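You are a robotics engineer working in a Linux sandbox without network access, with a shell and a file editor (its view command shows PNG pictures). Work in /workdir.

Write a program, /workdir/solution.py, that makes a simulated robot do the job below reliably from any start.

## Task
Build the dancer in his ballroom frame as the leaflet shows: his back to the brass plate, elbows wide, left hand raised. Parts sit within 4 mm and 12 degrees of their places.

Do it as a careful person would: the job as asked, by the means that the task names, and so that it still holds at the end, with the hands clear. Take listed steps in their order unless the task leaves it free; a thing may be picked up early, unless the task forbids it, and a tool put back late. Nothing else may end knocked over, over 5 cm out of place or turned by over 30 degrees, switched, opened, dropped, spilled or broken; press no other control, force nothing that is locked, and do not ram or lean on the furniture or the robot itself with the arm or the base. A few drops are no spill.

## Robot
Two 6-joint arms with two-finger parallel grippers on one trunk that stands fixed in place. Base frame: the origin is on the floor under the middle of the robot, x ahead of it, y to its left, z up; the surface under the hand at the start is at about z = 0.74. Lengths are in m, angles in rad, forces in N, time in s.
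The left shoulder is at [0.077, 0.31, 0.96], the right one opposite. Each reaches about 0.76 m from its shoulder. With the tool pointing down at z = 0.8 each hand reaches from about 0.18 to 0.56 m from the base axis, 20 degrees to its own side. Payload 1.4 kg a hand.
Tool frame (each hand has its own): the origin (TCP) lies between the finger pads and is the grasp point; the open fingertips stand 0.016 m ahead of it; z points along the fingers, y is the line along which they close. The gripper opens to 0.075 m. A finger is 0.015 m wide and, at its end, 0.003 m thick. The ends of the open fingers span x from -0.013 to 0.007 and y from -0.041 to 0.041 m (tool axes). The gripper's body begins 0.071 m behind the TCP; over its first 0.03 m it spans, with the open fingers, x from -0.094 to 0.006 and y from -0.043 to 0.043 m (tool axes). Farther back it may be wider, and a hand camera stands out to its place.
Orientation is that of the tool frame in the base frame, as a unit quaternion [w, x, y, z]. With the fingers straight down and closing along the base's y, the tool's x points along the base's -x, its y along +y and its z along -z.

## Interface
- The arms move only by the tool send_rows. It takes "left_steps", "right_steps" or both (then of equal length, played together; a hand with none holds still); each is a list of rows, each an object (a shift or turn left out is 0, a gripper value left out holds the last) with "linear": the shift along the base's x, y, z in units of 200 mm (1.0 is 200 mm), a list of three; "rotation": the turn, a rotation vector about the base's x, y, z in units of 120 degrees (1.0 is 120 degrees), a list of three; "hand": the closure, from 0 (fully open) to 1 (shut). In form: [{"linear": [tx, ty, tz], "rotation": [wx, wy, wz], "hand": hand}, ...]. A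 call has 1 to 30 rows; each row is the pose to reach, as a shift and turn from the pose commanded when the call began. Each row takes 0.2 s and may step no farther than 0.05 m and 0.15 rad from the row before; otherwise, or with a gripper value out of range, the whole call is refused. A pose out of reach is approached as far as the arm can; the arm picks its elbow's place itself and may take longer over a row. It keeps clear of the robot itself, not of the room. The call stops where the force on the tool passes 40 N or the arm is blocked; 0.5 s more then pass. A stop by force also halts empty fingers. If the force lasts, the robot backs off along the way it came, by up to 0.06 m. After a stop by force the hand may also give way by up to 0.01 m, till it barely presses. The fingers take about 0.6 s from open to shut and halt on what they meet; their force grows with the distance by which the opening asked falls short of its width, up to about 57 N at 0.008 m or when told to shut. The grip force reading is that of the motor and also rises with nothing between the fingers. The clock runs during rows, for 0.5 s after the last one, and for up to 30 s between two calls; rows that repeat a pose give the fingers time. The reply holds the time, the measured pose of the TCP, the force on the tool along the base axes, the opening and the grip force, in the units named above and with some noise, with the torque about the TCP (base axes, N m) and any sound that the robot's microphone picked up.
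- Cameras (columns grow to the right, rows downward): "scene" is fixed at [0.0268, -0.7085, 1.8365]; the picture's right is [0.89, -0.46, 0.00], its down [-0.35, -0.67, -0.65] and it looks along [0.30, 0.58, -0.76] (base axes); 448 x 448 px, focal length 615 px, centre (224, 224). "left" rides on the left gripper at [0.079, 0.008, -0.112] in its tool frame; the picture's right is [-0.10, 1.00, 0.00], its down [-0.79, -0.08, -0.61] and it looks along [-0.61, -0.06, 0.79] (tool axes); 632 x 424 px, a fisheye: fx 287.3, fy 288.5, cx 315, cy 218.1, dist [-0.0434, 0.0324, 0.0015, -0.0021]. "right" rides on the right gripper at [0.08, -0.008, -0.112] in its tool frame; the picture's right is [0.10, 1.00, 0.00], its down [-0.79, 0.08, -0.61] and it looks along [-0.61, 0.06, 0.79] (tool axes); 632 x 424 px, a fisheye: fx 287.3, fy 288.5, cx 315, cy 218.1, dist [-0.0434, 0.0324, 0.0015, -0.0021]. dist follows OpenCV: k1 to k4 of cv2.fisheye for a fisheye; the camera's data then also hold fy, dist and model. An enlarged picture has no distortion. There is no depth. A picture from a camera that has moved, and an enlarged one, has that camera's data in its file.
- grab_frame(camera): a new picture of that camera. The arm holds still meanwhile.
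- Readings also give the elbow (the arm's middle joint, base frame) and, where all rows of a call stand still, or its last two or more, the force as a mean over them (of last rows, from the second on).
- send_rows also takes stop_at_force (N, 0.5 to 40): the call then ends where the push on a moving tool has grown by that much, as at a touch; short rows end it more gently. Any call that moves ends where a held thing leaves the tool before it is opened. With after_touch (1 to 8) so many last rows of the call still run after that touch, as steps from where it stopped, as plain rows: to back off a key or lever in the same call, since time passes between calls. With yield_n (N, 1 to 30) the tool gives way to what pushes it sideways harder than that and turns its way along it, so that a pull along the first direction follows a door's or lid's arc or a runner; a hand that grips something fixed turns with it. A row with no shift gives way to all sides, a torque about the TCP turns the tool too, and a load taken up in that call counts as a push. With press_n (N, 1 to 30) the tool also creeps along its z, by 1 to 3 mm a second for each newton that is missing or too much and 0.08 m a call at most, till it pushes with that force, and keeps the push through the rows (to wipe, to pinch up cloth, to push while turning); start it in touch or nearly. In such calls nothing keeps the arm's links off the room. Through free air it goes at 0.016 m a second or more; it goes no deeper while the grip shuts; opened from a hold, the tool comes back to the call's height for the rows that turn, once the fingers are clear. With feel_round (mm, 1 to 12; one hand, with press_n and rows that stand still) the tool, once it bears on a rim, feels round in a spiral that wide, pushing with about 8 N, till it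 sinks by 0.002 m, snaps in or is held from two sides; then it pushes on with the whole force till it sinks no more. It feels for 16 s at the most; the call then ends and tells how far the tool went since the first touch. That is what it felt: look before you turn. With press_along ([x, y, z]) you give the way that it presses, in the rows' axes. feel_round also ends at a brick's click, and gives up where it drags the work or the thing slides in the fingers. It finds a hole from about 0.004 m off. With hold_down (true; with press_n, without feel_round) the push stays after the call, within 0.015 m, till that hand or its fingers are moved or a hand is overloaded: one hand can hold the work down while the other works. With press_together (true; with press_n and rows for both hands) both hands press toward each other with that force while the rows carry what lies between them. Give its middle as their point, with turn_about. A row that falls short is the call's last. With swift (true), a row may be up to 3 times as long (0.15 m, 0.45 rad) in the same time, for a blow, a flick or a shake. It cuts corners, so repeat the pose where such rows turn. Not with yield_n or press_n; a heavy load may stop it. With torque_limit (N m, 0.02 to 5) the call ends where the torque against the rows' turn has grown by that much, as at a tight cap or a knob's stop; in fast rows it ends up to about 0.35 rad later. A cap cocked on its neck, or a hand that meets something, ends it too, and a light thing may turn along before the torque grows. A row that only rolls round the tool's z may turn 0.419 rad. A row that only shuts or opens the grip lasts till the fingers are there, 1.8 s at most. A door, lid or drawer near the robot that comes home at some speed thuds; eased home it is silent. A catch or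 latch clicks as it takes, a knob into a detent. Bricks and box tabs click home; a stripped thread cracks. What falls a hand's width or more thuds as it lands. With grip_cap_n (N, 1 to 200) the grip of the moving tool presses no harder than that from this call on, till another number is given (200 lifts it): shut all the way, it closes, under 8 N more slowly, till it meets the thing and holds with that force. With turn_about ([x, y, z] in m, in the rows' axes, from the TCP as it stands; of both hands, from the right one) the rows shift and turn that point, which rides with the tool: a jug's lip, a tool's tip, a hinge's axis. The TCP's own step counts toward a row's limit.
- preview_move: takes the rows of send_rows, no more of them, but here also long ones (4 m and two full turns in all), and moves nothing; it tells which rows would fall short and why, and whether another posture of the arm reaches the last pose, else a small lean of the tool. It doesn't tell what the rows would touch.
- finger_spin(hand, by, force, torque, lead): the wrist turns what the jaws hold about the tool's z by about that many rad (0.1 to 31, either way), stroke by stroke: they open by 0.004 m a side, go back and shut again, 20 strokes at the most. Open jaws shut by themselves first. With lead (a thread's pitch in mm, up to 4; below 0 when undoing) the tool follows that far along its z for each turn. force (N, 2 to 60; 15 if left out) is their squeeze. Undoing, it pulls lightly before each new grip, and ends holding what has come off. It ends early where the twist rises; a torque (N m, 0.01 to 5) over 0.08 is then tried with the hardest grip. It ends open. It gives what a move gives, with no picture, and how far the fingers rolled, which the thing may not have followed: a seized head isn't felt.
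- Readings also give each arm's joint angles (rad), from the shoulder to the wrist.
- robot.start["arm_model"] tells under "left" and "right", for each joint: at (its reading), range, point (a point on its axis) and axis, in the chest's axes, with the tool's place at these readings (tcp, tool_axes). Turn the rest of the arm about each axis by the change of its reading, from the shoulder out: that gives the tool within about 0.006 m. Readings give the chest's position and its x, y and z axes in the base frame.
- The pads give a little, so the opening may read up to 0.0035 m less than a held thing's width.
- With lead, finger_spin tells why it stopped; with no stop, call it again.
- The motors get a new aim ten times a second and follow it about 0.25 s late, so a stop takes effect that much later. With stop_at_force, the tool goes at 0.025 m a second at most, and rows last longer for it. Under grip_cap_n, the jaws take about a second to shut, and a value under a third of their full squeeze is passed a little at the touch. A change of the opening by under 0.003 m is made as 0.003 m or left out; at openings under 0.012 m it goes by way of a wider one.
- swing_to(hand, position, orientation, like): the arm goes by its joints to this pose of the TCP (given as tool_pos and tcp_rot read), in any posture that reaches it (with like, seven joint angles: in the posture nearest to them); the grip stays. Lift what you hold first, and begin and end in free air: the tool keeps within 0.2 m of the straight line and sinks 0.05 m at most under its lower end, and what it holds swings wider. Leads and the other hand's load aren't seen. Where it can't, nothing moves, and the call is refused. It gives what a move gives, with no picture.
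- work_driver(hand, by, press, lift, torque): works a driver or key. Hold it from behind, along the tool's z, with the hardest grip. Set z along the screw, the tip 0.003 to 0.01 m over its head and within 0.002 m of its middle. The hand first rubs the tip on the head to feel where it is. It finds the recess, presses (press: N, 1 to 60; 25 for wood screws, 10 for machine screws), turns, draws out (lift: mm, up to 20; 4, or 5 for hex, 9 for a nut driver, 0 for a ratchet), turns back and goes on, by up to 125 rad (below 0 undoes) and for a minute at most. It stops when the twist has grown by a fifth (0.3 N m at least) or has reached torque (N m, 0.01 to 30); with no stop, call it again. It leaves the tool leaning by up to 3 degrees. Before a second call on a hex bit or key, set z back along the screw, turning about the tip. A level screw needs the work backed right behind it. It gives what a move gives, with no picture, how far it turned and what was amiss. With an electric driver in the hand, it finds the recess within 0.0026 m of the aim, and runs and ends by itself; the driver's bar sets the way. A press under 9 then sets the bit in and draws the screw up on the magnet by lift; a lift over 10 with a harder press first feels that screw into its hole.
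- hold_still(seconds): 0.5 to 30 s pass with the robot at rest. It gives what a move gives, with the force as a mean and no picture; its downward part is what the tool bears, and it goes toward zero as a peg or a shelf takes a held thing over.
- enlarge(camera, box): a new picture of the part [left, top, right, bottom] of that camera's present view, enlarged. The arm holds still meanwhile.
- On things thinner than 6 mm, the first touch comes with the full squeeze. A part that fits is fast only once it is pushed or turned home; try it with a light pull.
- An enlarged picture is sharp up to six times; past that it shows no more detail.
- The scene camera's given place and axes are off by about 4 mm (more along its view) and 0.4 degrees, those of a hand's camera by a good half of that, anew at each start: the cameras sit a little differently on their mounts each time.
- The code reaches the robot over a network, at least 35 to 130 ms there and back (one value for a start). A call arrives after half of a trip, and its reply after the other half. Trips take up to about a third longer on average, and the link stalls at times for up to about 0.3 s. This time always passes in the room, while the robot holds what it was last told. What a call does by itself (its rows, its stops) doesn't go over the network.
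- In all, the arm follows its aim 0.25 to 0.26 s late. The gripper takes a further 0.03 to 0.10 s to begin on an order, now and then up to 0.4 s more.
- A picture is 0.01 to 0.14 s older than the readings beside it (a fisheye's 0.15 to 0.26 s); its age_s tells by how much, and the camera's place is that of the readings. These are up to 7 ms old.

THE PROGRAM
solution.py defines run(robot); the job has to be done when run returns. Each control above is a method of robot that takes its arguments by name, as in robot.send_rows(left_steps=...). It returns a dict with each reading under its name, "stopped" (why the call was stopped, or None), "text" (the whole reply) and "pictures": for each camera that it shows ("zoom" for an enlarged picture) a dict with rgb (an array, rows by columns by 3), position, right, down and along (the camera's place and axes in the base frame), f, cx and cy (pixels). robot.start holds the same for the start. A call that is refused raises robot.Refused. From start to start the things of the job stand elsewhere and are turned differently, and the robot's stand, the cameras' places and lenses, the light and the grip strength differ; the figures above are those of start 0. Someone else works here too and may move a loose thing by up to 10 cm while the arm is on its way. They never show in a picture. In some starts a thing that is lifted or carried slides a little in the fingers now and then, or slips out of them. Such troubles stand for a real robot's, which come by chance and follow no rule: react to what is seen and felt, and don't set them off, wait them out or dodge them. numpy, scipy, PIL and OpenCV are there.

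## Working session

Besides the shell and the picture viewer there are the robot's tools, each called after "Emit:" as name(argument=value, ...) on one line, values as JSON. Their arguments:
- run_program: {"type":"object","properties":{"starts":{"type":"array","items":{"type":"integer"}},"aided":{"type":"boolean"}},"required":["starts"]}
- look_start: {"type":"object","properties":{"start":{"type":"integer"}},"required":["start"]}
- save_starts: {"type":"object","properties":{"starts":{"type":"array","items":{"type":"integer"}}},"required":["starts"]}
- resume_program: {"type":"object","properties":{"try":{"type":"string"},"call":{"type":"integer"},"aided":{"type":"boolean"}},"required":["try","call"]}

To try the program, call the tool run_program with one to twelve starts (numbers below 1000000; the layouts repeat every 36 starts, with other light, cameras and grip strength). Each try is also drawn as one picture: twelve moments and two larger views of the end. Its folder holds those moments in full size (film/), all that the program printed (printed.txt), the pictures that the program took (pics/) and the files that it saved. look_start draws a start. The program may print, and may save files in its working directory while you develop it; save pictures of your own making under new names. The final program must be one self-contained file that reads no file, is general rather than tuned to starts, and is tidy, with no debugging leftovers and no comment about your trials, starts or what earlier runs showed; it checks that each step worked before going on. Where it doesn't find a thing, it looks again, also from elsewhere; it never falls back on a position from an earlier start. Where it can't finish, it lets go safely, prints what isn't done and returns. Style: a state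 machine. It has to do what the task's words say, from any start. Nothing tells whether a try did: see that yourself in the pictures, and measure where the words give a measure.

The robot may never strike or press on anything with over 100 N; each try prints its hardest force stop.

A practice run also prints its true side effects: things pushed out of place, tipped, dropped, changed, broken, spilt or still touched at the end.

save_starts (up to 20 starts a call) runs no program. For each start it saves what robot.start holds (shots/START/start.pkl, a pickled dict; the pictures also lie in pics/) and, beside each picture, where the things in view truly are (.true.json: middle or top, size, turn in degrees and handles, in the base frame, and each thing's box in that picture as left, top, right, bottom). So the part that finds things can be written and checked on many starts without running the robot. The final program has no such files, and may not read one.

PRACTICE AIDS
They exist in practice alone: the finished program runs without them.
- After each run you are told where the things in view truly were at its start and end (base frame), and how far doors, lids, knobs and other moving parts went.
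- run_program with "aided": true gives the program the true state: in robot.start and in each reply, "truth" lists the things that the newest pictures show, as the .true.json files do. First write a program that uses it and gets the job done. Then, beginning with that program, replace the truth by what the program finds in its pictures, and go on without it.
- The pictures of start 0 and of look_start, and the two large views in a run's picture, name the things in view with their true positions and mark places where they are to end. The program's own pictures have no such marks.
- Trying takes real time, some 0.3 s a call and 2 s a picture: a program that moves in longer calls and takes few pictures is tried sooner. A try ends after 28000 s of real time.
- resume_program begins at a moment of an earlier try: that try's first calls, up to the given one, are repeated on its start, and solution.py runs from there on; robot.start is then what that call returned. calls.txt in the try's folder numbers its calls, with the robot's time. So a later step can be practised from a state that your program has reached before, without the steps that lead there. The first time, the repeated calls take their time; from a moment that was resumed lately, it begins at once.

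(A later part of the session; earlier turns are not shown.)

```bash
cd /workdir/dev; cat k_plan.py
```

```text
from j_find import *


# ---------------------------------------------------------------- the leaflet's steps

RING_FLIP = pose(about(0, np.pi), 11 * MM * EZ)    # a waist ring is the same either way up


class Step:
    """One part goes down on a peg. Its seat (mm, degrees) is given in the axes of the thing that bears the peg."""

    def __init__(self, name, kind, bearer, seat, yaw, peg_length, turns=1):
        self.name, self.kind, self.bearer, self.length = name, kind, bearer, peg_length * MM
        self.seat = pose(about(2, yaw * DEG), np.multiply(seat, MM))
        self.seats = self.seat @ pose(about(2, np.arange(turns) * 2 * np.pi / turns))
        if kind == 'waist ring':
            self.seats = np.concatenate([self.seats, self.seats @ RING_FLIP])

    def locks(self, step):
        """Whether this step's part keeps that of another step from coming off."""
        apart = self.seat[:3, 3] - step.seat[:3, 3]
        return self.bearer == step.name or (self.bearer == step.bearer and apart[2] > 0 and abs(apart[0]) < 20 * MM)


STEPS = [
    *[Step(f'{side} {kind}', kind, 'plinth', (x, -7.5, z), 0, 164 - z, turns)
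      for kind, z, turns in (('shoe', 17, 1), ('shin', 30.7, 4), ('thigh', 90.1, 4)) for side, x in (('left', -16.65), ('right', 16.65))],
    Step('pelvis', 'pelvis', 'plinth', (0, -7.5, 149.5), 0, 14.5, 2),
    Step('lower waist ring', 'waist ring', 'pelvis', (0, 0, 30), 0, 44, 2),
    Step('upper waist ring', 'waist ring', 'pelvis', (0, 0, 40.9), 0, 33.1, 2),
    Step('chest', 'chest', 'pelvis', (0, 0, 51.4), 0, 22.6),
    Step('left scapula', 'left scapula', 'chest', (-30.7, 0, 42), 0, 23.9),
    Step('right scapula', 'right scapula', 'chest', (30.7, 0, 42), 0, 23.9),
    Step('left upper arm', 'upper arm', 'chest', (-30.7, 0, 49.8), 165, 16.1),
    Step('right upper arm', 'upper arm', 'chest', (30.7, 0, 49.8), 15, 16.1),
    Step('raised forearm', 'raised forearm', 'left upper arm', (55.5, 0, 8.9), 0, 8.4),
    Step('level forearm', 'level forearm', 'right upper arm', (55.5, 0, 8.9), 90, 8.4),
    Step('raised hand', 'raised hand', 'raised forearm', (11.4, 0, 50), 0, 8.9),
    Step('level hand', 'level hand', 'level forearm', (47.45, 0, 0), 0, 8.4),
    Step('neck ring', 'neck ring', 'chest', (0, 0, 67.8), 0, 26, 4),
    Step('head', 'head', 'chest', (0, 0, 78.9), 0, 14.9),
]


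# ---------------------------------------------------------------- grips

def around(axis=EZ, start=EX, angles=range(0, 180, 15)):
    """Lines across an axis, at these angles (degrees) from a start."""
    axes = frame(axis, start)
    return [np.cos(angle * DEG) * axes[:, 0] + np.sin(angle * DEG) * axes[:, 1] for angle in angles]


ROLLED, SWUNG = around(EX, EY, (0, 15, 30, 45, 68, 90, 112, 135, 150, 165)), around(EZ, EY, range(-45, 46, 15))
# Where each part may be pinched: a point (mm), the lines along which the fingers close, and a cost.
PINCHES = {
    'shoe': [((0, 3, 6.5), [EX], 0), ((0, 14, 6), [EX], 0.1), ((0, 12.85, 5), [EY], 1.5), ((0, 8, 7), [EZ], 1)],
    'shin': [((0, 0, 33), around(), 0.1), ((0, 0, 44), around(), 0)],
    'thigh': [((0, 0, 34), around(), 0.2), ((0, 0, 46), around(), 0)],
    'pelvis': [((0, 0, 15), [EY], 0), ((0, 0, 13), [EX], 0.8), ((0, 0, 48), [EX, EY], 0.2), ((0, 0, 62), [EX, EY], 0.4)],
    'waist ring': [((0, 0, 5.5), [EY], 0), ((0, 0, 5.5), [EX], 0.5), ((14, 0, 5.5), [EZ], 0.5), ((-14, 0, 5.5), [EZ], 0.5)],
    'chest': [((0, 0, 29), [EY], 0), ((0, 0, 50), [EY], 0.5), ((0, 0, 80), [EX, EY], 0.3), ((0, 0, 86), [EX, EY], 0.4),
              ((0, 0, 11), [EX], 2), *[((x * 30.7, 0, 59), around(angles=(15 * x, 90 + 15 * x)), 1.5) for x in (-1, 1)],
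              *[((x, y, 21), [EZ], 1.5) for x in (-22, 22) for y in (-8, 8)]],
    'upper arm': [((0, 0, 9), SWUNG, 0.4), ((19, 0, 9), ROLLED, 0)],
    'raised forearm': [((1.5, 0, 12), around(), 0.3), ((4.2, 0, 24), around((1, 0, 4)), 0), ((7.5, 0, 37), around((1, 0, 3.5)), 0.3)],
    'level forearm': [((0, 0, 4.5), SWUNG, 0.4), ((22, 0, 0), ROLLED, 0)],
    'raised hand': [((0, 0, 7), around(angles=range(-30, 31, 15)), 0.1), ((0, 0, 20), [EX], 0.3), ((0, 0, 27), [EY], 0.6)],
    'level hand': [((0, 0, 5), SWUNG, 0.3), ((20, 0, 1.6), [EY], 0), ((26, 0, 3), [EY], 0.3), ((32, 0, 1.6), [EZ], 1.2), ((0, 0, 4.5), [EZ], 0.5)],
    'neck ring': [((0, 0, 5.5), around(), 0), ((0, 0, 7.5), around(), 0.3), ((0, 0, 5.5), [EZ], 1)],
    'head': [((0, -0.6, 26), around(), 0)],
}
for _side, _kind in ((-1, 'left scapula'), (1, 'right scapula')):
    PINCHES[_kind] = [((0, -14, 3.9), [EX], 0), ((0, -2, 3.9), [EX], 0), ((0, -8, 3.9), [EY], 0.1), ((0, -12, 3.9), [EZ], 0.5),
                      ((-15 * _side, -24.4, -14), [EY], 0.8), ((-17 * _side, -24.4, 1), [EY], 0.8)]
# Where on the pads (tool axes, mm) the pinched point may lie, and a cost.
PADS = [((0, 0, 3), 0), ((0, 0, 8), 0.15), ((0, 0, 11.5), 0.5), ((3.5, 0, 11), 0.7), ((-3.5, 0, 11), 0.7)]


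def backed(tools, distance):
    return shifted(tools, -distance * tools[..., :3, 2])


class Grips:
    """Ways to hold a part: the tool's poses in the part's axes, with the widths between the pads, and costs.
    A grip that is already taken is known better than one that is planned, and gets some leeway."""

    def __init__(self, poses, widths, costs, leeway=0.0):
        self.poses, self.widths, self.costs = poses, widths, costs
        self.openings = np.minimum(widths + 13 * MM, WIDEST)
        self.leeways = np.append(np.zeros(len(poses) - 1), leeway)

    def plus(self, hold, width):
        return Grips(np.concatenate([self.poses, hold[None]]), np.append(self.widths, width), np.append(self.costs, 0), 2 * MM)


def pinch(shape, centre, line, pads):
    """The tool's poses, widths and costs for one pinch. Slanted faces cost more, and so do pads that
    don't bear opposite each other, since they turn the part."""
    points, normals, _ = shape.skin(1.2 * MM)
    along = (points - centre) @ line
    near = np.linalg.norm(points - centre - along[:, None] * line, axis=1) < 3 * MM
    near &= np.abs(along) < (36 * MM if np.abs(along[near]).min() > 4.5 * MM else 5 * MM)
    ends = along[near].min(), along[near].max()
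    slant = max(np.arccos(min(abs(unit(normals[near & (np.abs(along - end) < 2 * MM)].sum(0)) @ line), 1)) for end in ends)
    points = points[(along > ends[0] - 3 * MM) & (along < ends[1] + 3 * MM)]
    across = frame(line, EZ if abs(line[2]) < 0.9 else EX)[:, [1, 2, 0]] @ about(1, np.arange(24) * 15 * DEG)
    rotations = np.concatenate([across, across @ about(2, np.pi)])
    for pad, cost in pads:
        for T in pose(rotations, centre - rotations @ pad * MM):
            local = apply(inverse(T), points)
            local = local[(np.abs(local[:, 0]) < 6.4 * MM) & (np.abs(local[:, 2] - 3 * MM) < 10.4 * MM)]
            y = local[:, 1]
            a, b = local[y < y.min() + 0.5 * MM, ::2], local[y > y.max() - 0.5 * MM, ::2]
            askew = np.linalg.norm(np.maximum(a.min(0) - b.max(0), b.min(0) - a.max(0)).clip(0)) / np.ptp(y)
            yield shifted(T, T[:3, 1] * (y.min() + y.max()) / 2), np.ptp(y), cost + min(slant / (20 * DEG), 1.2) ** 2 + min(askew / 0.2, 1.6) ** 2


@functools.cache
def grips(kind):
    shape = SHAPES[kind]
    found = [(T, width, cost + more) for centre, lines, cost in PINCHES[kind] for line in lines
             for T, width, more in pinch(shape, np.multiply(centre, MM), line, PADS[:3] if len(lines) > 7 else PADS)]
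    poses, widths, costs = map(np.array, zip(*found))
    alone = Space([(shape, np.eye(4))])
    clear = np.min([alone.hand_clear(backed(poses, d), widths + 5 * MM, 3 * MM) for d in (0, 0.01, 0.02)], 0)
    keep = (clear > 0.5 * MM) & (widths < WIDEST - 5 * MM)
    return Grips(poses[keep], widths[keep], costs[keep])


def resting(kind, up):
    """The rotations in which a part may be put down, to be taken anew; among them the one nearest to its present up."""
    limb = [EZ, -EZ, EY, -EY]
    ups = {'left scapula': [-EZ, (0.7, 0, 0.7), (0, -0.7, 0.7), EY], 'right scapula': [-EZ, (-0.7, 0, 0.7), (0, -0.7, 0.7), EY],
           'level hand': [(0.25, 0, 1), EY, -EY], 'raised hand': [EZ, EX, -EX], 'chest': [EZ, EY, -EY], 'upper arm': limb,
           'level forearm': limb, 'waist ring': [EZ, -EZ], 'neck ring': [EZ, -EZ], 'shoe': [EZ, EX, -EX]}.get(kind, [EZ])
    steady = rests(SHAPES[kind])
    return np.swapaxes(frame(steady[np.unique((np.array(ups + [up]) @ steady.T).argmax(1))], [0.8, 0.5, 0.33]), 1, 2)


# ---------------------------------------------------------------- planning how a part gets to its seat

STAND_OFF, BACK_OFF, LIFT = 30 * MM, 40 * MM, 25 * MM
ON_PEG, THREADED = 5 * MM, 9 * MM    # depths from which a hole has surely found its peg, and from which the fingers may let go
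REGRIP_COST, DETOUR_COST = 4.0, 25.0    # of one more grip, and of a way on that isn't known yet


def penalty(margin, least, enough):
    """A cost that rises as a margin shrinks, and is endless below the least."""
    return np.where(margin > least, 2 * ((enough - margin) / (enough - least)).clip(0) ** 2, np.inf)


def varied(poses, costs, count):
    """The numbers of cheap poses that differ from each other."""
    costs, chosen = costs.copy(), []
    while len(chosen) < count and np.isfinite(costs.min()):
        chosen.append(costs.argmin())
        shift, angle = gap(poses, poses[chosen[-1]])
        costs += (1 - shift / 0.015 - angle / 0.7).clip(0) * 2
        costs[chosen[-1]] = np.inf
    return chosen


class Plan:
    """The next move of a part: which arm holds it how, and where it goes.
    way 'seat': the goal is a seat in the bearer's axes, and the fingers let go at the release height above it.
    way 'table' or 'air': the goal is a pose in the room, in which the part is taken anew."""

    def __init__(self, cost, part, arm, table, grip, way, goal, release=0.0):
        self.cost, self.part, self.arm, self.way, self.goal, self.release = cost, part, arm, way, goal, release
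        self.hold, self.width, self.opening = table.poses[grip], table.widths[grip], table.openings[grip]


class Planner:
    """Finds grips with which a part can be taken and set on its peg, if need be by way of the table or of the other hand."""

    def __init__(self, room):
        self.room = room

    def reach(self, arm, tools, leeways=0):
        """The cost of tool poses for the joints."""
        return penalty(slack(arm.hand.joints(tools, rough=True)) + 15 * leeways, 0.05, 0.25)

    def at_rest(self, arm, space, T, table, costs):
        """The costs of taking or leaving a part in a pose with each grip."""
        tools, openings = T @ table.poses, table.openings
        ways = [tools, backed(tools, BACK_OFF / 2), backed(tools, BACK_OFF), shifted(tools, LIFT * EZ)]
        costs = costs + np.max([self.reach(arm, way, table.leeways) for way in ways], 0)
        clear = np.full(len(tools), FAR)
        for way in ways[:4 if space.balls is None else 3]:
            k = np.flatnonzero(np.isfinite(costs) & (clear > -1 * MM))
            if len(k):
                clear[k] = np.min([clear[k], space.hand_clear(way[k], openings[k], 8 * MM), space.arm_clear(arm.side, way[k])], 0)
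        return costs + penalty(clear + table.leeways, 1.5 * MM, 7 * MM)

    def at_seat(self, arm, space, step, seat, table, costs):
        """The costs of setting a part on its peg with each grip, and how high above its seat each would let go."""
        def tools_at(height, k):
            return shifted(seat, height * EZ) @ table.poses[k]

        alive, best, release = np.flatnonzero(np.isfinite(costs)), np.full(len(costs), np.inf), np.zeros(len(costs))
        clear, strain = np.full(len(costs), 8 * MM), np.zeros(len(costs))
        least = max(step.length - THREADED, 1.5 * MM)
        for height in [step.length + STAND_OFF, step.length + 8 * MM, step.length, *np.linspace(least, 1.5 * MM, int(least / 0.012) + 2)]:
            strain[alive] = np.maximum(strain[alive], self.reach(arm, tools_at(height, alive), table.leeways[alive]))
            alive = alive[np.isfinite(strain[alive]) & (clear[alive] > 1 * MM)]
            if not len(alive):
                break
            tools, widths, leeways = tools_at(height, alive), table.widths[alive], table.leeways[alive]
            clear[alive] = np.minimum(clear[alive], np.minimum(space.hand_clear(tools, widths, 8 * MM), space.arm_clear(arm.side, tools)) + leeways)
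            if height <= least:
                free = np.min([clear[alive]] + [space.hand_clear(backed(tools, d), widths + 7 * MM, 8 * MM) + leeways
                                                for d in (0, 0.012, 0.025, BACK_OFF)], 0)
                cost = penalty(free, 1 * MM, 6 * MM) + np.maximum(strain[alive], self.reach(arm, backed(tools, BACK_OFF), leeways)) \
                    + height / 0.025 + (height / 0.04) ** 2
                better = cost < best[alive]
                best[alive[better]], release[alive[better]] = cost[better], height
        return costs + best, release

    def taking(self, arm, part, table):
        """The cost for an arm to come to hold the part with each grip."""
        room, holder = self.room, self.room.holder(part)
        if arm is holder:
            return np.append(np.full(len(table.poses) - 1, np.inf), 0)
        leaving = [item for d in (0, BACK_OFF / 2) for item in hand_outline(backed(holder.tool, d), holder.opening + 8 * MM)] if holder else []
        space = room.space(arm if holder else None, without=[part], extra=leaving)
        points = apply(part.pose, part.shape.hull)
        hover = (points[:, 2] - space.ground(points, -3 * MM)).min()
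        lying = shifted(part.pose, -hover * EZ) if hover < 3 * MM else part.pose
        return self.at_rest(arm, space, lying, table, table.costs + 2 * bool(holder))

    def plan(self, part, step, bearer, avoid=()):
        """The cheapest plan for a part, or None. avoid: arms and grips that were tried before."""
        room, table, holder = self.room, grips(part.kind), self.room.holder(part)
        space = room.space(without=[part])
        if holder:
            table = table.plus(inverse(part.T), holder.opening + 1 * MM)
        taking = np.array([self.taking(arm, part, table) for arm in room.arms])
        if not np.isfinite(taking.min()):
            return None
        dislike = np.zeros_like(taking)
        for arm, hold in avoid:
            shift, angle = gap(table.poses, hold)
            dislike[room.arms.index(arm)] += 2 * ((shift < 12 * MM) & (angle < 25 * DEG))
        if holder:
            dislike[room.arms.index(holder), -1] = max(dislike[room.arms.index(holder), -1] - 2, 0)

        def seating(wanted):
            found = np.array([[self.at_seat(arm, space, step, bearer.pose @ seat, table, costs) for seat in step.seats]
                              for arm, costs in zip(room.arms, np.where(wanted, dislike, np.inf))])
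            return found[:, :, 0].min(1), found[:, :, 0].argmin(1), found[:, :, 1]

        direct, which, release = seating(taking < taking.min() + REGRIP_COST)
        side, grip = np.unravel_index((taking + direct).argmin(), direct.shape)
        plans = [Plan(taking[side, grip] + direct[side, grip], part, room.arms[side], table, grip, 'seat',
                      step.seats[which[side, grip]], release[side, which[side, grip], grip])]
        if plans[0].cost > taking.min() + REGRIP_COST + 1:
            holding, anew = seating(True)[0] - dislike, dislike + table.costs + np.where(table.leeways, np.inf, REGRIP_COST)
            for regrips in (1, 2, 3):
                plans += [plan for way in (self.by_air, self.by_table) for plan in way(part, space, table, taking + dislike, holding + anew)]
                if regrips == 3 or min(plan.cost for plan in plans) < taking.min() + (regrips + 2) * REGRIP_COST:
                    break
                holding = np.minimum(holding, self.foresee(part, table, holding + anew)).clip(max=DETOUR_COST if regrips > 1 else np.inf)
        best = min(plans, key=lambda plan: plan.cost)
        return best if np.isfinite(best.cost) else None

    def foresee(self, part, table, onward):
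        """A guess at what it costs to go on from each grip by way of one more regrip.
        onward: the costs of taking the part anew with each grip and going on from there."""
        costs = np.full_like(onward, np.inf)
        for side in (0, 1):
            for last in varied(table.poses, onward[1 - side], 10):
                taker = Space([item for d in (0, 0.02) for item in hand_outline(backed(table.poses[last], d), table.openings[last])])
                clear = taker.hand_clear(table.poses, table.widths + 8 * MM, 9 * MM)
                costs[side] = np.minimum(costs[side], onward[1 - side, last] + 2 + penalty(clear, 3 * MM, 8 * MM))
        for rotation in resting(part.kind, part.pose[2, :3]):
            tools = pose(rotation, -(part.shape.hull @ rotation[2]).min() * EZ) @ table.poses
            lowest = np.min([apply(T, shape.hull)[..., 2].min(1) for shape, T in hand_outline(tools, table.openings)], 0)
            there = penalty(lowest, 0.5 * MM, 3 * MM) + penalty(-tools[:, 2, 2], 0.7, 0.9)
            costs = np.minimum(costs, there + (there + onward).min())
        return costs

    def leave(self, part):
        """A plan to put a held part down anywhere, if need be from a little above the table; or None."""
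        holder = self.room.holder(part)
        table = grips(part.kind).plus(inverse(part.T), holder.opening + 1 * MM)
        taking = np.full((2, len(table.poses)), np.inf)
        taking[self.room.arms.index(holder), -1] = 0
        space = self.room.space(without=[part])
        plans = (plan for drop in (0, 4, 10, 20) for plan in self.by_table(part, space, table, taking, np.zeros_like(taking), drop * MM))
        return next(plans, None)

    def by_air(self, part, space, table, taking, onward):
        """Plans in which the other hand takes the part over."""
        pairs = []
        for side in (0, 1):
            lasts = np.array(varied(table.poses, onward[1 - side], 120))
            for first in varied(table.poses, taking[side], 10 if len(lasts) else 0):
                giver = Space([item for d, more in ((0, 0), (0, 8 * MM), (BACK_OFF / 2, 8 * MM))
                               for item in hand_outline(backed(table.poses[first], d), table.widths[first] + more)])
                clear = np.min([giver.hand_clear(backed(table.poses[lasts], d), table.openings[lasts], 9 * MM) for d in (0, 0.02)], 0)
                costs = taking[side, first] + onward[1 - side, lasts] + penalty(clear, 3 * MM, 8 * MM)
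                pairs += [(costs[k], side, first, lasts[k]) for k in np.argsort(costs)[:3] if np.isfinite(costs[k])]
        for cost, side, first, last in sorted(pairs)[:12]:
            meeting = self.meeting(self.room.arms[side], space, table.poses[[first, last]], table.openings[last])
            if meeting is not None:
                return [Plan(cost, part, self.room.arms[side], table, first, 'air', meeting)]
        return []

    def meeting(self, giver, space, holds, opening):
        """A pose for a part in which two hands can hold it at once, or None."""
        room, count = self.room, 20000
        arms = giver, giver.other
        places = pose(Rotation.random(count, room.random).as_matrix(), room.random.uniform((0.26, -0.2, 0.84), (0.45, 0.25, 1.12), (count, 3)))
        costs = 4 * places[:, 2, 3] + sum(self.reach(arm, backed(places @ hold, d)) for arm, hold in zip(arms, holds) for d in (0, BACK_OFF))
        for k in np.argsort(costs)[:min(150, np.isfinite(costs).sum())]:
            tools = places[k] @ holds
            ways = [np.stack([tool, backed(tool, BACK_OFF)]) for tool in tools]
            if all(min(space.hand_clear(way, opening).min(), space.arm_clear(arm.side, way, ball_centres(other.side, other.hand.joints(tool))).min())
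                   > 18 * MM for arm, other, way, tool in zip(arms, arms[::-1], ways, tools[::-1])):
                return places[k]
        return None

    def places(self, part, space):
        """Poses in which a part might be put down on free places of the table."""
        room, shape = self.room, part.shape
        spots = flat_poses(room.table.T, np.arange(-0.12, 0.25, 0.015), np.arange(-0.45, 0.46, 0.015))[:, :3, 3]
        spots[:, 2] = space.ground(spots)
        points = space.bundles.reshape(-1, 3)
        points = points[(points[:, 2] > TABLE_HEIGHT + MAT_HEIGHT + 0.5 * MM) & (points[:, 2] < 1.1)]
        low = points[:, 2] < TABLE_HEIGHT + 0.05
        free = np.min([cKDTree(points[low, :2]).query(spots[:, :2])[0], cKDTree(points[~low, :2]).query(spots[:, :2])[0] - 0.035,
                       np.abs(space.off_mats(spots)) + 0.012], 0) - shape.radius
        chosen = []
        for want in ((0.3, 0.02), (0.4, 0.0), (0.33, -0.14), (0.4, 0.2), (0.38, 0.36), (0.3, 0.3)):
            merit = np.minimum(free, 0.05) - 0.25 * np.linalg.norm(spots[:, :2] - want, axis=1)
            merit[free < 0.015] = -np.inf
            if np.isfinite(merit.max()):
                chosen.append(merit.argmax())
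                free[np.linalg.norm(spots - spots[chosen[-1]], axis=1) < 0.03] = 0
        rotations = (about(2, np.arange(12) * 30 * DEG) @ resting(part.kind, part.pose[2, :3])[:, None]).reshape(-1, 3, 3)
        offsets = -rotations @ shape.middle
        offsets[:, 2] = -(rotations[:, 2] @ shape.hull.T).min(1)
        return pose(rotations, spots[chosen][:, None] + offsets).reshape(-1, 4, 4)

    def by_table(self, part, space, table, taking, onward, drop=0.0):
        """Plans in which the part is put down first. The costs of a place are guessed low, and checked once it looks best."""
        arms, places, checked = self.room.arms, shifted(self.places(part, space), drop * EZ), set()
        costs = np.full((2, len(places), len(table.poses)), np.inf, np.float32)
        useful = np.flatnonzero((taking.min(0) < taking.min() + 6) | (onward.min(0) < onward.min() + 6))
        for p, place in enumerate(places):
            k = useful[table.poses[useful, :3, 2] @ place[2, :3] < -0.3]
            k = k[apply(place @ table.poses[k], PALM.hull)[..., 2].min(1) > space.ground(place[:3, 3]) + 5 * MM]
            for side, arm in enumerate(arms):
                costs[side, p, k] = self.reach(arm, place @ table.poses[k])
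        for _ in range(80 if len(places) else 0):
            total = taking[:, None] + costs + (costs + onward[:, None]).min((0, 2))[:, None]
            side, p, grip = np.unravel_index(total.argmin(), total.shape)
            if not np.isfinite(total.min()):
                break
            if p in checked:
                return [Plan(total.min(), part, arms[side], table, grip, 'table', shifted(places[p], -drop * EZ), drop)]
            checked.add(p)
            for side, arm in enumerate(arms):
                costs[side, p] = self.at_rest(arm, space, places[p], table, np.where(np.isfinite(costs[side, p]), 0, np.inf))
        return []
```

```bash
cd /workdir/dev; cat j_find.py
```

```text
from i_match import *


# ---------------------------------------------------------------- finding the things of the job

KIT = ['shoe', 'shoe', 'shin', 'shin', 'thigh', 'thigh', 'pelvis', 'waist ring', 'waist ring', 'chest', 'left scapula',
       'right scapula', 'upper arm', 'upper arm', 'raised forearm', 'level forearm', 'raised hand', 'level hand', 'neck ring', 'head']
KIT_AREA, WHOLE_AREA = np.array([(-0.17, -0.47), (0.23, 0.47)]), np.array([(-0.17, -0.58), (0.34, 0.58)])    # table axes
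# Where things that haven't been found yet may be: parts, the plinth and the leaflet.
UNKNOWN = [Shape(block(GREY, (-220, 300), (-520, 520), (100, 110))), Shape(block(GREY, (-200, 200), (-200, 200), (110, 170))),
           Shape(Piece([ring([(140, 0), (300, 0), (450, 265), (290, 265)], y, axis=1) for y in (-520, -10)], PAPER))]


ROUND = ('shin', 'thigh', 'neck ring')    # only the hole tells how these are turned


def variants(kind):
    """Moves, in a part's own axes, after which it looks much the same."""
    shape = SHAPES[kind]
    yaws = (0,) if kind in ROUND + ('pelvis', 'waist ring', 'left scapula', 'right scapula') else (0, np.pi)
    flips = (0,) if kind in ('pelvis', 'waist ring', 'left scapula', 'right scapula', 'chest', 'raised hand') else (0, np.pi)
    return [pose(about(2, yaw) @ about(0, flip), shape.middle) @ pose(position=-shape.middle) for flip in flips for yaw in yaws]


def keyed(kind, T, pictures):
    """The pose of a part, turned about its hole as the pictures show that hole where its outline tells little."""
    for _ in range(2 if kind in ROUND + ('head', 'raised forearm', 'raised hand') else 0):
        yaw = hole_turn(SHAPES[kind], T, pictures)
        if yaw is not None and (kind in ROUND or abs(yaw) < 20 * DEG):
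            T = T @ pose(about(2, yaw))
    return T


class Finder:
    """Finds the table, the plinth, the leaflet and the parts."""

    def __init__(self, room):
        self.room, self.plinth_lost = room, True
        self.greys = {arm: [] for arm in room.arms}

    def explain(self, pictures, without=()):
        """Masks what is known already."""
        room, space = self.room, self.room.space()
        for picture in pictures:
            things = [(t.shape, t.pose) for t in room.things
                      if t.kind != 'mat' and t not in without and picture.may_show(t.shape, t.pose)]
            points = picture.explain(things, TABLE_HEIGHT + MAT_HEIGHT / 2)
            local = apply(inverse(room.table.T), points)[..., :2]
            on_table = ((local > TABLE_LOW + 0.01) & (local < TABLE_HIGH - 0.01)).all(-1)
            margin = 4 if picture.fisheye is None else 1
            picture.bare = ndimage.binary_erosion(picture.open, iterations=margin, border_value=1) \
                & on_table & (np.abs(space.off_mats(points)) > 8 * MM)

    def best_of(self, kind, shape, pictures, poses, reach):
        """Fits a large thing from several rough poses; gives the best fit's support and pose."""
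        blockers = [(t.shape, t.chain) for t in self.room.things if t.kind not in ('mat', kind)]
        found = []
        for T in poses:
            node = Node(T, [0.02, 0.02, 0.002, 0.004, 0.004, 0.15])
            fit = Fit([(picture, [(shape, [node])], blockers) for picture in pictures if picture.may_show(shape, T)], ladder(reach))
            share, count = fit.support()
            found.append((share * min(count / 100, 1), flat(node.T)))
            fit.undo()
        return max(found, key=lambda item: item[0])

    def find_table(self, pictures):
        """Places the table by its green mats; tells whether they were there."""
        room = self.room
        poses = flat_poses(pose(position=TABLE_HEIGHT * EZ), np.arange(0.22, 0.6, 0.008), np.arange(-0.06, 0.32, 0.008))
        points = np.concatenate([apply(mat.T, MAT.skin(0.02)[0][::3]) for mat in room.mats])
        for picture in pictures:
            picture.explain([(BEAM, np.eye(4))], TABLE_HEIGHT)
        room.table.T = poses[scan(pictures, poses, points, GREEN, np.ones(len(points))).argmax()]
        room.observe(pictures, room.mats, 0.035)
        return any((share or 0) > 0.3 for share in room.observe(pictures, room.mats, 0.006).values())

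    def learn_grey(self, arm, picture):
        """Learns the table's colour in the arm's camera from a whole picture."""
        self.explain([picture])
        points = flat_poses(self.room.table.T, np.arange(-0.18, 0.18, 0.01), np.arange(-0.55, 0.55, 0.01))[:, :3, 3]
        pixels = picture.project(points[self.room.space().off_mats(points) > 0.015])
        pixels = pixels[picture.open_at(pixels)]
        if len(pixels) > 50:
            self.greys[arm].append(picture.sample(pixels[None], 1)[0] + arm.grey)
            arm.grey[:] = np.median(np.concatenate(self.greys[arm]), 0)

    def find_plinth(self, pictures):
        """The plinth's pose, from its brown top and its brass plate, or None."""
        self.explain(pictures, [self.room.plinth])
        x, y = grid(np.linspace(-96, 96, 13), np.linspace(-78, 78, 11))
        plate = np.linspace(-45, 45, 8)
        points = np.stack([np.append(x, plate), np.append(y, 0 * plate - 49), np.full(len(x) + 8, 16)], 1) * MM
        inside = (np.abs(x) < 70) & (np.abs(y) < 55)
        outside = (np.abs(x) > 90) | (np.abs(y) > 70)
        paints, weights = np.repeat([BROWN, BRASS], [len(x), 8]), np.append(inside - 0.7 * outside, np.full(8, 4))
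        poses = flat_poses(self.room.table.T, np.arange(-0.17, 0.2, 0.015), np.arange(-0.17, 0.18, 0.015))
        core = np.linalg.norm(points[:, :2], axis=1) < 0.06
        start = poses[scan(pictures, poses, points[core], BROWN, np.ones(core.sum())).argmax()]
        near = np.arange(-0.04, 0.041, 0.01)
        poses = flat_poses(start, near, near, np.arange(40) * 9 * DEG)
        share, T = self.best_of('plinth', PLINTH, pictures, poses[np.argsort(-scan(pictures, poses, points, paints, weights))[:3]], 0.015)
        plate_seen = scan(pictures, T[None], points[-8:], BRASS, np.ones(8))[0]
        return T if share > 0.4 and plate_seen > 1 else None

    def find_leaflet(self, pictures):
        """The leaflet's pose, from the white rim of its board, or None."""
        self.explain(pictures, [self.room.leaflet])
        up, across = np.linspace(8, 290, 12), np.linspace(-200, 200, 16)
        rims = [(np.concatenate([up, up, 0 * across + inset]), np.concatenate([0 * up + 212 - inset, 0 * up - 212 + inset, across]))
                for inset in (8, -12)]
        along, y = np.concatenate(rims, 1)
        points = np.stack([along * 0.5, y, along * 0.866], 1) * MM
        poses = flat_poses(self.room.table.T, np.arange(0.14, 0.35, 0.01), np.arange(-0.34, -0.18, 0.01), np.arange(-18, 19, 3) * DEG)
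        scores = scan(pictures, poses, points, PAPER, np.repeat([1, -0.6], len(y) // 2))
        share, T = self.best_of('leaflet', LEAFLET, pictures, poses[np.argsort(-scores)[:4]], 0.02)
        return T if share > 0.35 else None

    def sweep(self, arm, low, high, sides=3):
        """Enlarged and whole pictures that show the table between two corners (table axes) from several sides."""
        room = self.room
        cells = flat_poses(room.table.T, *[np.arange(a, b + 0.01, 0.04) for a, b in zip(low, high)])[:, :3, 3] + 0.02 * EZ
        cells = cells[cells[:, 0] > 0.172]
        near = np.linalg.norm(cells[:, None] - cells, axis=-1) < 0.1
        need, seen, pictures = np.full(len(cells), sides), [np.zeros_like(cells)], []
        for _ in range(5 * sides):
            for thing in filter(None, [room.basket, room.leaflet, room.plinth]):
                need[thing.shape.depth(apply(inverse(thing.pose), cells - 0.018 * EZ)) < 5 * MM] = 0
            wants = near @ need.clip(0) ** 2 * (need > 0)
            if not wants.any() or (pictures and wants.max() < 3):
                break
            k = wants.argmax()
            wanted, before = near[k] & (need > 0), need.copy()
            earlier = np.array(seen)[:, k]
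            if room.visit(arm, cells[wanted], 0.34, lambda ways: 3 * (0.85 - ways[:, 2]).clip(0) + crowding(ways, earlier, 0.5)):
                pictures.append(self.take_stock(arm, pictures))
                frame = pictures[-1]
                rays = frame.pose[:3, 3] - cells
                ways = unit(rays)
                good = frame.open_at(frame.project(cells)) & (ways[:, 2] > 0.6) & (np.linalg.norm(rays, axis=1) < 0.55) \
                    & (ways @ frame.pose[:3, 2] < -0.72) & (np.sum(np.array(seen) * ways, -1).max(0) < np.cos(0.25))
                while (counts := (near & good & (need > 0)).sum(1) * (1 + 0.5 * wanted)).max() > 3:
                    group = near[counts.argmax()] & good & (need > 0)
                    pictures.append(room.keep(room.snap(arm, (cells[group].min(0) + cells[group].max(0)) / 2, 0.24), arm))
                    shown = good & pictures[-1].contains(pictures[-1].project(cells), 40)
                    seen.append(ways * shown[:, None])
                    need, good = need - shown, good & ~shown & ~group
            if (need == before)[wanted].mean() > 0.5:
                need -= wanted & (need == before)
        return pictures

    def shows_plinth(self, picture):
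        """Whether the plinth's place is in plain view."""
        room = self.room
        points = apply(room.plinth.pose, ring(np.transpose(grid(*np.linspace(-PLINTH_HALF, PLINTH_HALF, 6).T)), PLINTH_HEIGHT + 1 * MM))
        covers = [(thing.shape, thing.pose) for thing in room.parts]
        shown = picture.contains(picture.project(points), 10) & ~picture.hidden(points, covers)
        return shown.mean() > 0.55 and unit(picture.pose[:3, 3] - points.mean(0))[2] > 0.4

    def look_at_plinth(self, arm):
        corners = apply(self.room.plinth.pose, ring(square(*PLINTH_HALF), PLINTH_HEIGHT + 1 * MM))
        if self.room.visit(arm, corners, 0.3, lambda ways: 3 * np.abs(ways[:, 2] - 0.7)):
            self.take_stock(arm, [])

    def take_stock(self, arm, earlier):
        """Takes a whole picture, which also tells of the hand, the plinth and the leaflet."""
        room = self.room
        picture = room.snap(arm)
        self.learn_grey(arm, picture)
        room.observe([picture], room.mats + room.stands, 0.012)
        room.observe([picture], arm.fingers, 3 * MM)
        seen = room.plinth is not None and (room.track(room.plinth, [picture]) if self.shows_plinth(picture) else None)
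        if seen is False or (seen is None and self.plinth_lost):
            T = self.find_plinth([picture])
            room.plinth = room.replace(room.plinth, 'plinth', PLINTH, T)
            seen = T is not None and room.track(room.plinth, [picture])
        self.plinth_lost = self.plinth_lost if seen is None else not seen
        frames = [p for p in earlier if p.fisheye is not None][-2:] + [picture]
        if room.leaflet is None or room.track(room.leaflet, [picture]) is False:
            room.leaflet = room.replace(room.leaflet, 'leaflet', LEAFLET, self.find_leaflet(frames))
        self.explain([picture])
        return room.keep(picture, arm)

    def survey(self):
        """Finds the table and all that is on it."""
        room = self.room
        pictures = [arm.frame() for arm in room.arms]
        for arm, picture in zip(room.arms, pictures):
            room.observe([picture], arm.fingers, 3 * MM)
        if not self.find_table(pictures):
            self.look_for_table()
        self.comb(*KIT_AREA)

    def look_for_table(self):
        room = self.room
        for attempt in range(3):
            for arm in room.arms:
                arm.follow([REST[arm.side] * [1 - 0.6 * attempt, 1, 1, 1.2, 1, 1]])
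            if self.find_table([room.snap(arm) for arm in room.arms]):
                return
        raise Setback('the table is not to be seen')

    @property
    def missing(self):
        """The kinds of the parts whose places aren't known."""
        kinds = list(KIT)
        for part in self.room.parts:
            kinds.remove(part.kind)
        return kinds

    def comb(self, low, high):
        """Looks over the table between two corners (table axes), checks the parts known there, and finds missing ones."""
        room, pictures = self.room, []
        low, high = np.clip([low, high], *WHOLE_AREA)
        unknown = UNKNOWN[:1] + UNKNOWN[1:2] * self.plinth_lost + UNKNOWN[2:] * (room.leaflet is None)
        if room.plinth:
            room.dismiss(room.arms[0])
            room.dismiss(room.arms[1])
        try:
            room.unknown = [Thing('unknown', shape, np.eye(4), room.table) for shape in unknown]
            for arm, (a, b) in zip(room.arms, ((max(low[1], 0.03), high[1]), (low[1], min(high[1], -0.03)))):
                if a < b:
                    room.park(arm.other)
                    pictures += self.sweep(arm, (low[0], a), (high[0], b))
        finally:
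            room.unknown = []
        if pictures:
            self.check(pictures)
            self.search(pictures, self.missing, low - (0.015, 0.05), high + 0.05)

    def check(self, pictures):
        """Forgets the loose parts that the pictures don't show in their places."""
        room = self.room
        for part in room.loose:
            if any(picture.may_show(part.shape, part.pose) for picture in pictures):
                self.explain(pictures, [part])
                chosen = self.clearest(pictures, part.middle * [1, 1, 0] + (TABLE_HEIGHT + MAT_HEIGHT) * EZ, part.shape.radius)
                if len(chosen) > 2 and self.match(part, part.pose, chosen, 0.8).share < 0.5:
                    print('   gone',part.kind,part.middle*1000) #DBG
                    room.remove(part)

    def match(self, part, T, pictures, play, space=None):
        """A known part fitted to pictures from a pose."""
        blockers = [(t.shape, t.chain) for t in self.room.things if t.kind != 'mat' and t is not part]
        return Match(part.shape, T, pictures, blockers, space, play)

    def spots(self, pictures, kinds, low, high, attempt):
        """For each kind, the places between two corners (table axes) where such a part is likeliest."""
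        room, cell = self.room, 3 * MM
        axes = [np.arange(a, b, cell) for a, b in zip(low, high)]
        ground = flat_poses(room.table.T, *axes)[:, :3, 3]
        ground[:, 2] = room.space().ground(ground, 0)
        levels = np.array([6, 16, 32, 55]) * MM
        volume = evidence(pictures, (ground + levels[:, None, None] * EZ).reshape(-1, 3)).reshape(4, len(axes[0]), len(axes[1]), -1)
        volume[:, ground[:, 0].reshape(volume.shape[1:3]) < 0.16] = 0
        found = {}
        for kind in dict.fromkeys(kinds):
            shape = SHAPES[kind]
            own = np.isin(PART_PAINTS, [piece.colour for piece in shape.pieces if piece.radius > 0.3 * shape.radius])
            layers = volume[..., own].sum(-1)
            plan = ndimage.gaussian_filter(layers[:2].sum(0) + 0.7 * layers[2:].sum(0), shape.radius / 4 / cell)
            peaks = np.flatnonzero((plan == ndimage.maximum_filter(plan, int(shape.radius / cell / 2) * 2 + 1)) & (plan > 0.12))
            rivals = sum(SHAPES[other].pieces[0].colour == shape.pieces[0].colour for other in kinds)
            found[kind] = ground[peaks[np.argsort(-plan.ravel()[peaks])[:rivals + 3 + 2 * attempt]]]
        return found

    def clearest(self, pictures, spot, radius, count=4):
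        """The pictures that show a place best, from differing sides."""
        points = spot + np.concatenate([ring(oval(radius, radius, count=8), z) for z in (0.004, radius)]) * [0.7, 0.7, 1]
        ways = unit(np.array([picture.pose[:3, 3] for picture in pictures]) - spot)
        worth = np.array([picture.open_at(picture.project(points)).mean() ** 2
                          * min(picture.scale(apply(inverse(picture.pose), spot)) / 2000, 1) for picture in pictures])
        chosen = []
        while len(chosen) < count and worth.max() > 0.08:
            k = worth.argmax()
            chosen.append(pictures[k])
            worth *= (np.arccos((ways @ ways[k]).clip(-1, 1)) / 0.3).clip(0.1, 1)
            worth[k] = 0
        return chosen

    def search(self, pictures, kinds, low, high):
        """Looks for parts of these kinds between two corners; adds those that it finds to the room."""
        room, kinds = self.room, list(kinds)
        for attempt in range(4 if kinds else 0):
            self.explain(pictures, [room.plinth] if attempt > 1 else [])
            space = room.space()
            blockers = [(t.shape, t.chain) for t in room.things if t.kind != 'mat']
            matches = []
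            for kind, spots in self.spots(pictures, kinds, low, high, attempt).items():
                shape, rough = SHAPES[kind], []
                for spot in spots:
                    chosen = self.clearest(pictures, spot, shape.radius)
                    lifts = np.arange(0, 9 if attempt < 2 else 50, 4) * MM
                    rough += [(*guess, chosen) for guess in guesses(shape, chosen, spot, space, lifts, 4)] if chosen else []
                rough.sort(key=lambda guess: -guess[0])
                matches += [(kind, Match(shape, T, chosen, blockers, space)) for _, T, chosen in rough[:(6 + 3 * attempt) * kinds.count(kind)]]
            new = []
            for kind, match in sorted(matches, key=lambda item: -item[1].score):
                if kind in kinds and match.share > 0.64 - 0.06 * attempt and match.score > 0 and not any(overlap(match.shape, match.T, t) for t in new):
                    match = self.polish(kind, match, space)
                    new.append(room.add(kind, match.shape, keyed(kind, match.T, match.pictures), PLAY))
                    print('   found',kind,'attempt',attempt,'share %.2f'%match.share,new[-1].middle*1000) #DBG
                    kinds.remove(kind)
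            room.parts += new
            if not kinds:
                break

    def examine(self, part, pictures, moves):
        """Settles the pose of a part from pictures of this moment; False if it isn't there.
        moves: other poses to try, in its own axes."""
        if not pictures:
            return False
        room, holder = self.room, self.room.holder(part)
        fingers = [finger for arm in room.arms for finger in arm.fingers]
        self.explain(pictures, [part])
        room.observe(pictures, fingers, 3 * MM)
        space = None if holder else room.space(without=[part])
        matches = [self.match(part, part.pose, pictures, 0.25, space)]
        matches += [self.match(part, part.pose @ move, pictures, 0.8, space) for move in moves]
        if max(match.share for match in matches) < 0.65 and part.carrier is not room.plinth:
            spread = part.scatter(4 * MM, 0.3 * MM, 0.05, 0.3, holder.tool[:3, 1] if holder else EZ)
            matches += [self.match(part, part.pose @ untwist(slide), pictures, 1.0, space)
                        for slide in room.random.multivariate_normal(np.zeros(6), spread, 16)]
        best = max(matches, key=lambda match: match.score + 0.04 * abs(match.score) * matches[:2].count(match) * (1 + (match is matches[0])))
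        print('   examine',len(pictures),part.kind,' '.join(f'{m.share:.2f}/{m.score:.0f}' for m in matches[:6]),len(matches),f'best {best.share:.2f}','moved',twist(inverse(part.pose)@best.T)*1000) #DBG
        if best.share < 0.45:
            return False
        room.assume(part, best.T if part.carrier is room.plinth else keyed(part.kind, best.T, pictures), part.carrier)
        return (room.observe(pictures, [part] + fingers, 2.5 * MM)[part] or 0) > 0.4

    def polish(self, kind, match, space):
        """Tries the poses that look much like a match."""
        tried = [Match(match.shape, match.T @ move, match.pictures, match.blockers, space, 0.6) for move in variants(kind)]
        return max(tried + [match], key=lambda m: m.score)


def crowding(ways, earlier, width):
    """A cost for directions of view that lie near earlier ones."""
    return 2 * (1 - np.arccos((ways @ np.reshape(earlier, (-1, 3)).T).clip(-1, 1)) / width).clip(0).sum(1)


def overlap(shape, T, thing):
    """Whether a shape in a pose takes up the room of a thing."""
    points = apply(inverse(thing.pose) @ T, shape.skin(shape.radius / 8)[0])
    back = apply(inverse(T) @ thing.pose, thing.shape.skin(thing.shape.radius / 8)[0])
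    return max((thing.shape.distance(points) < 1 * MM).mean(), (shape.distance(back) < 1 * MM).mean()) > 0.08
```

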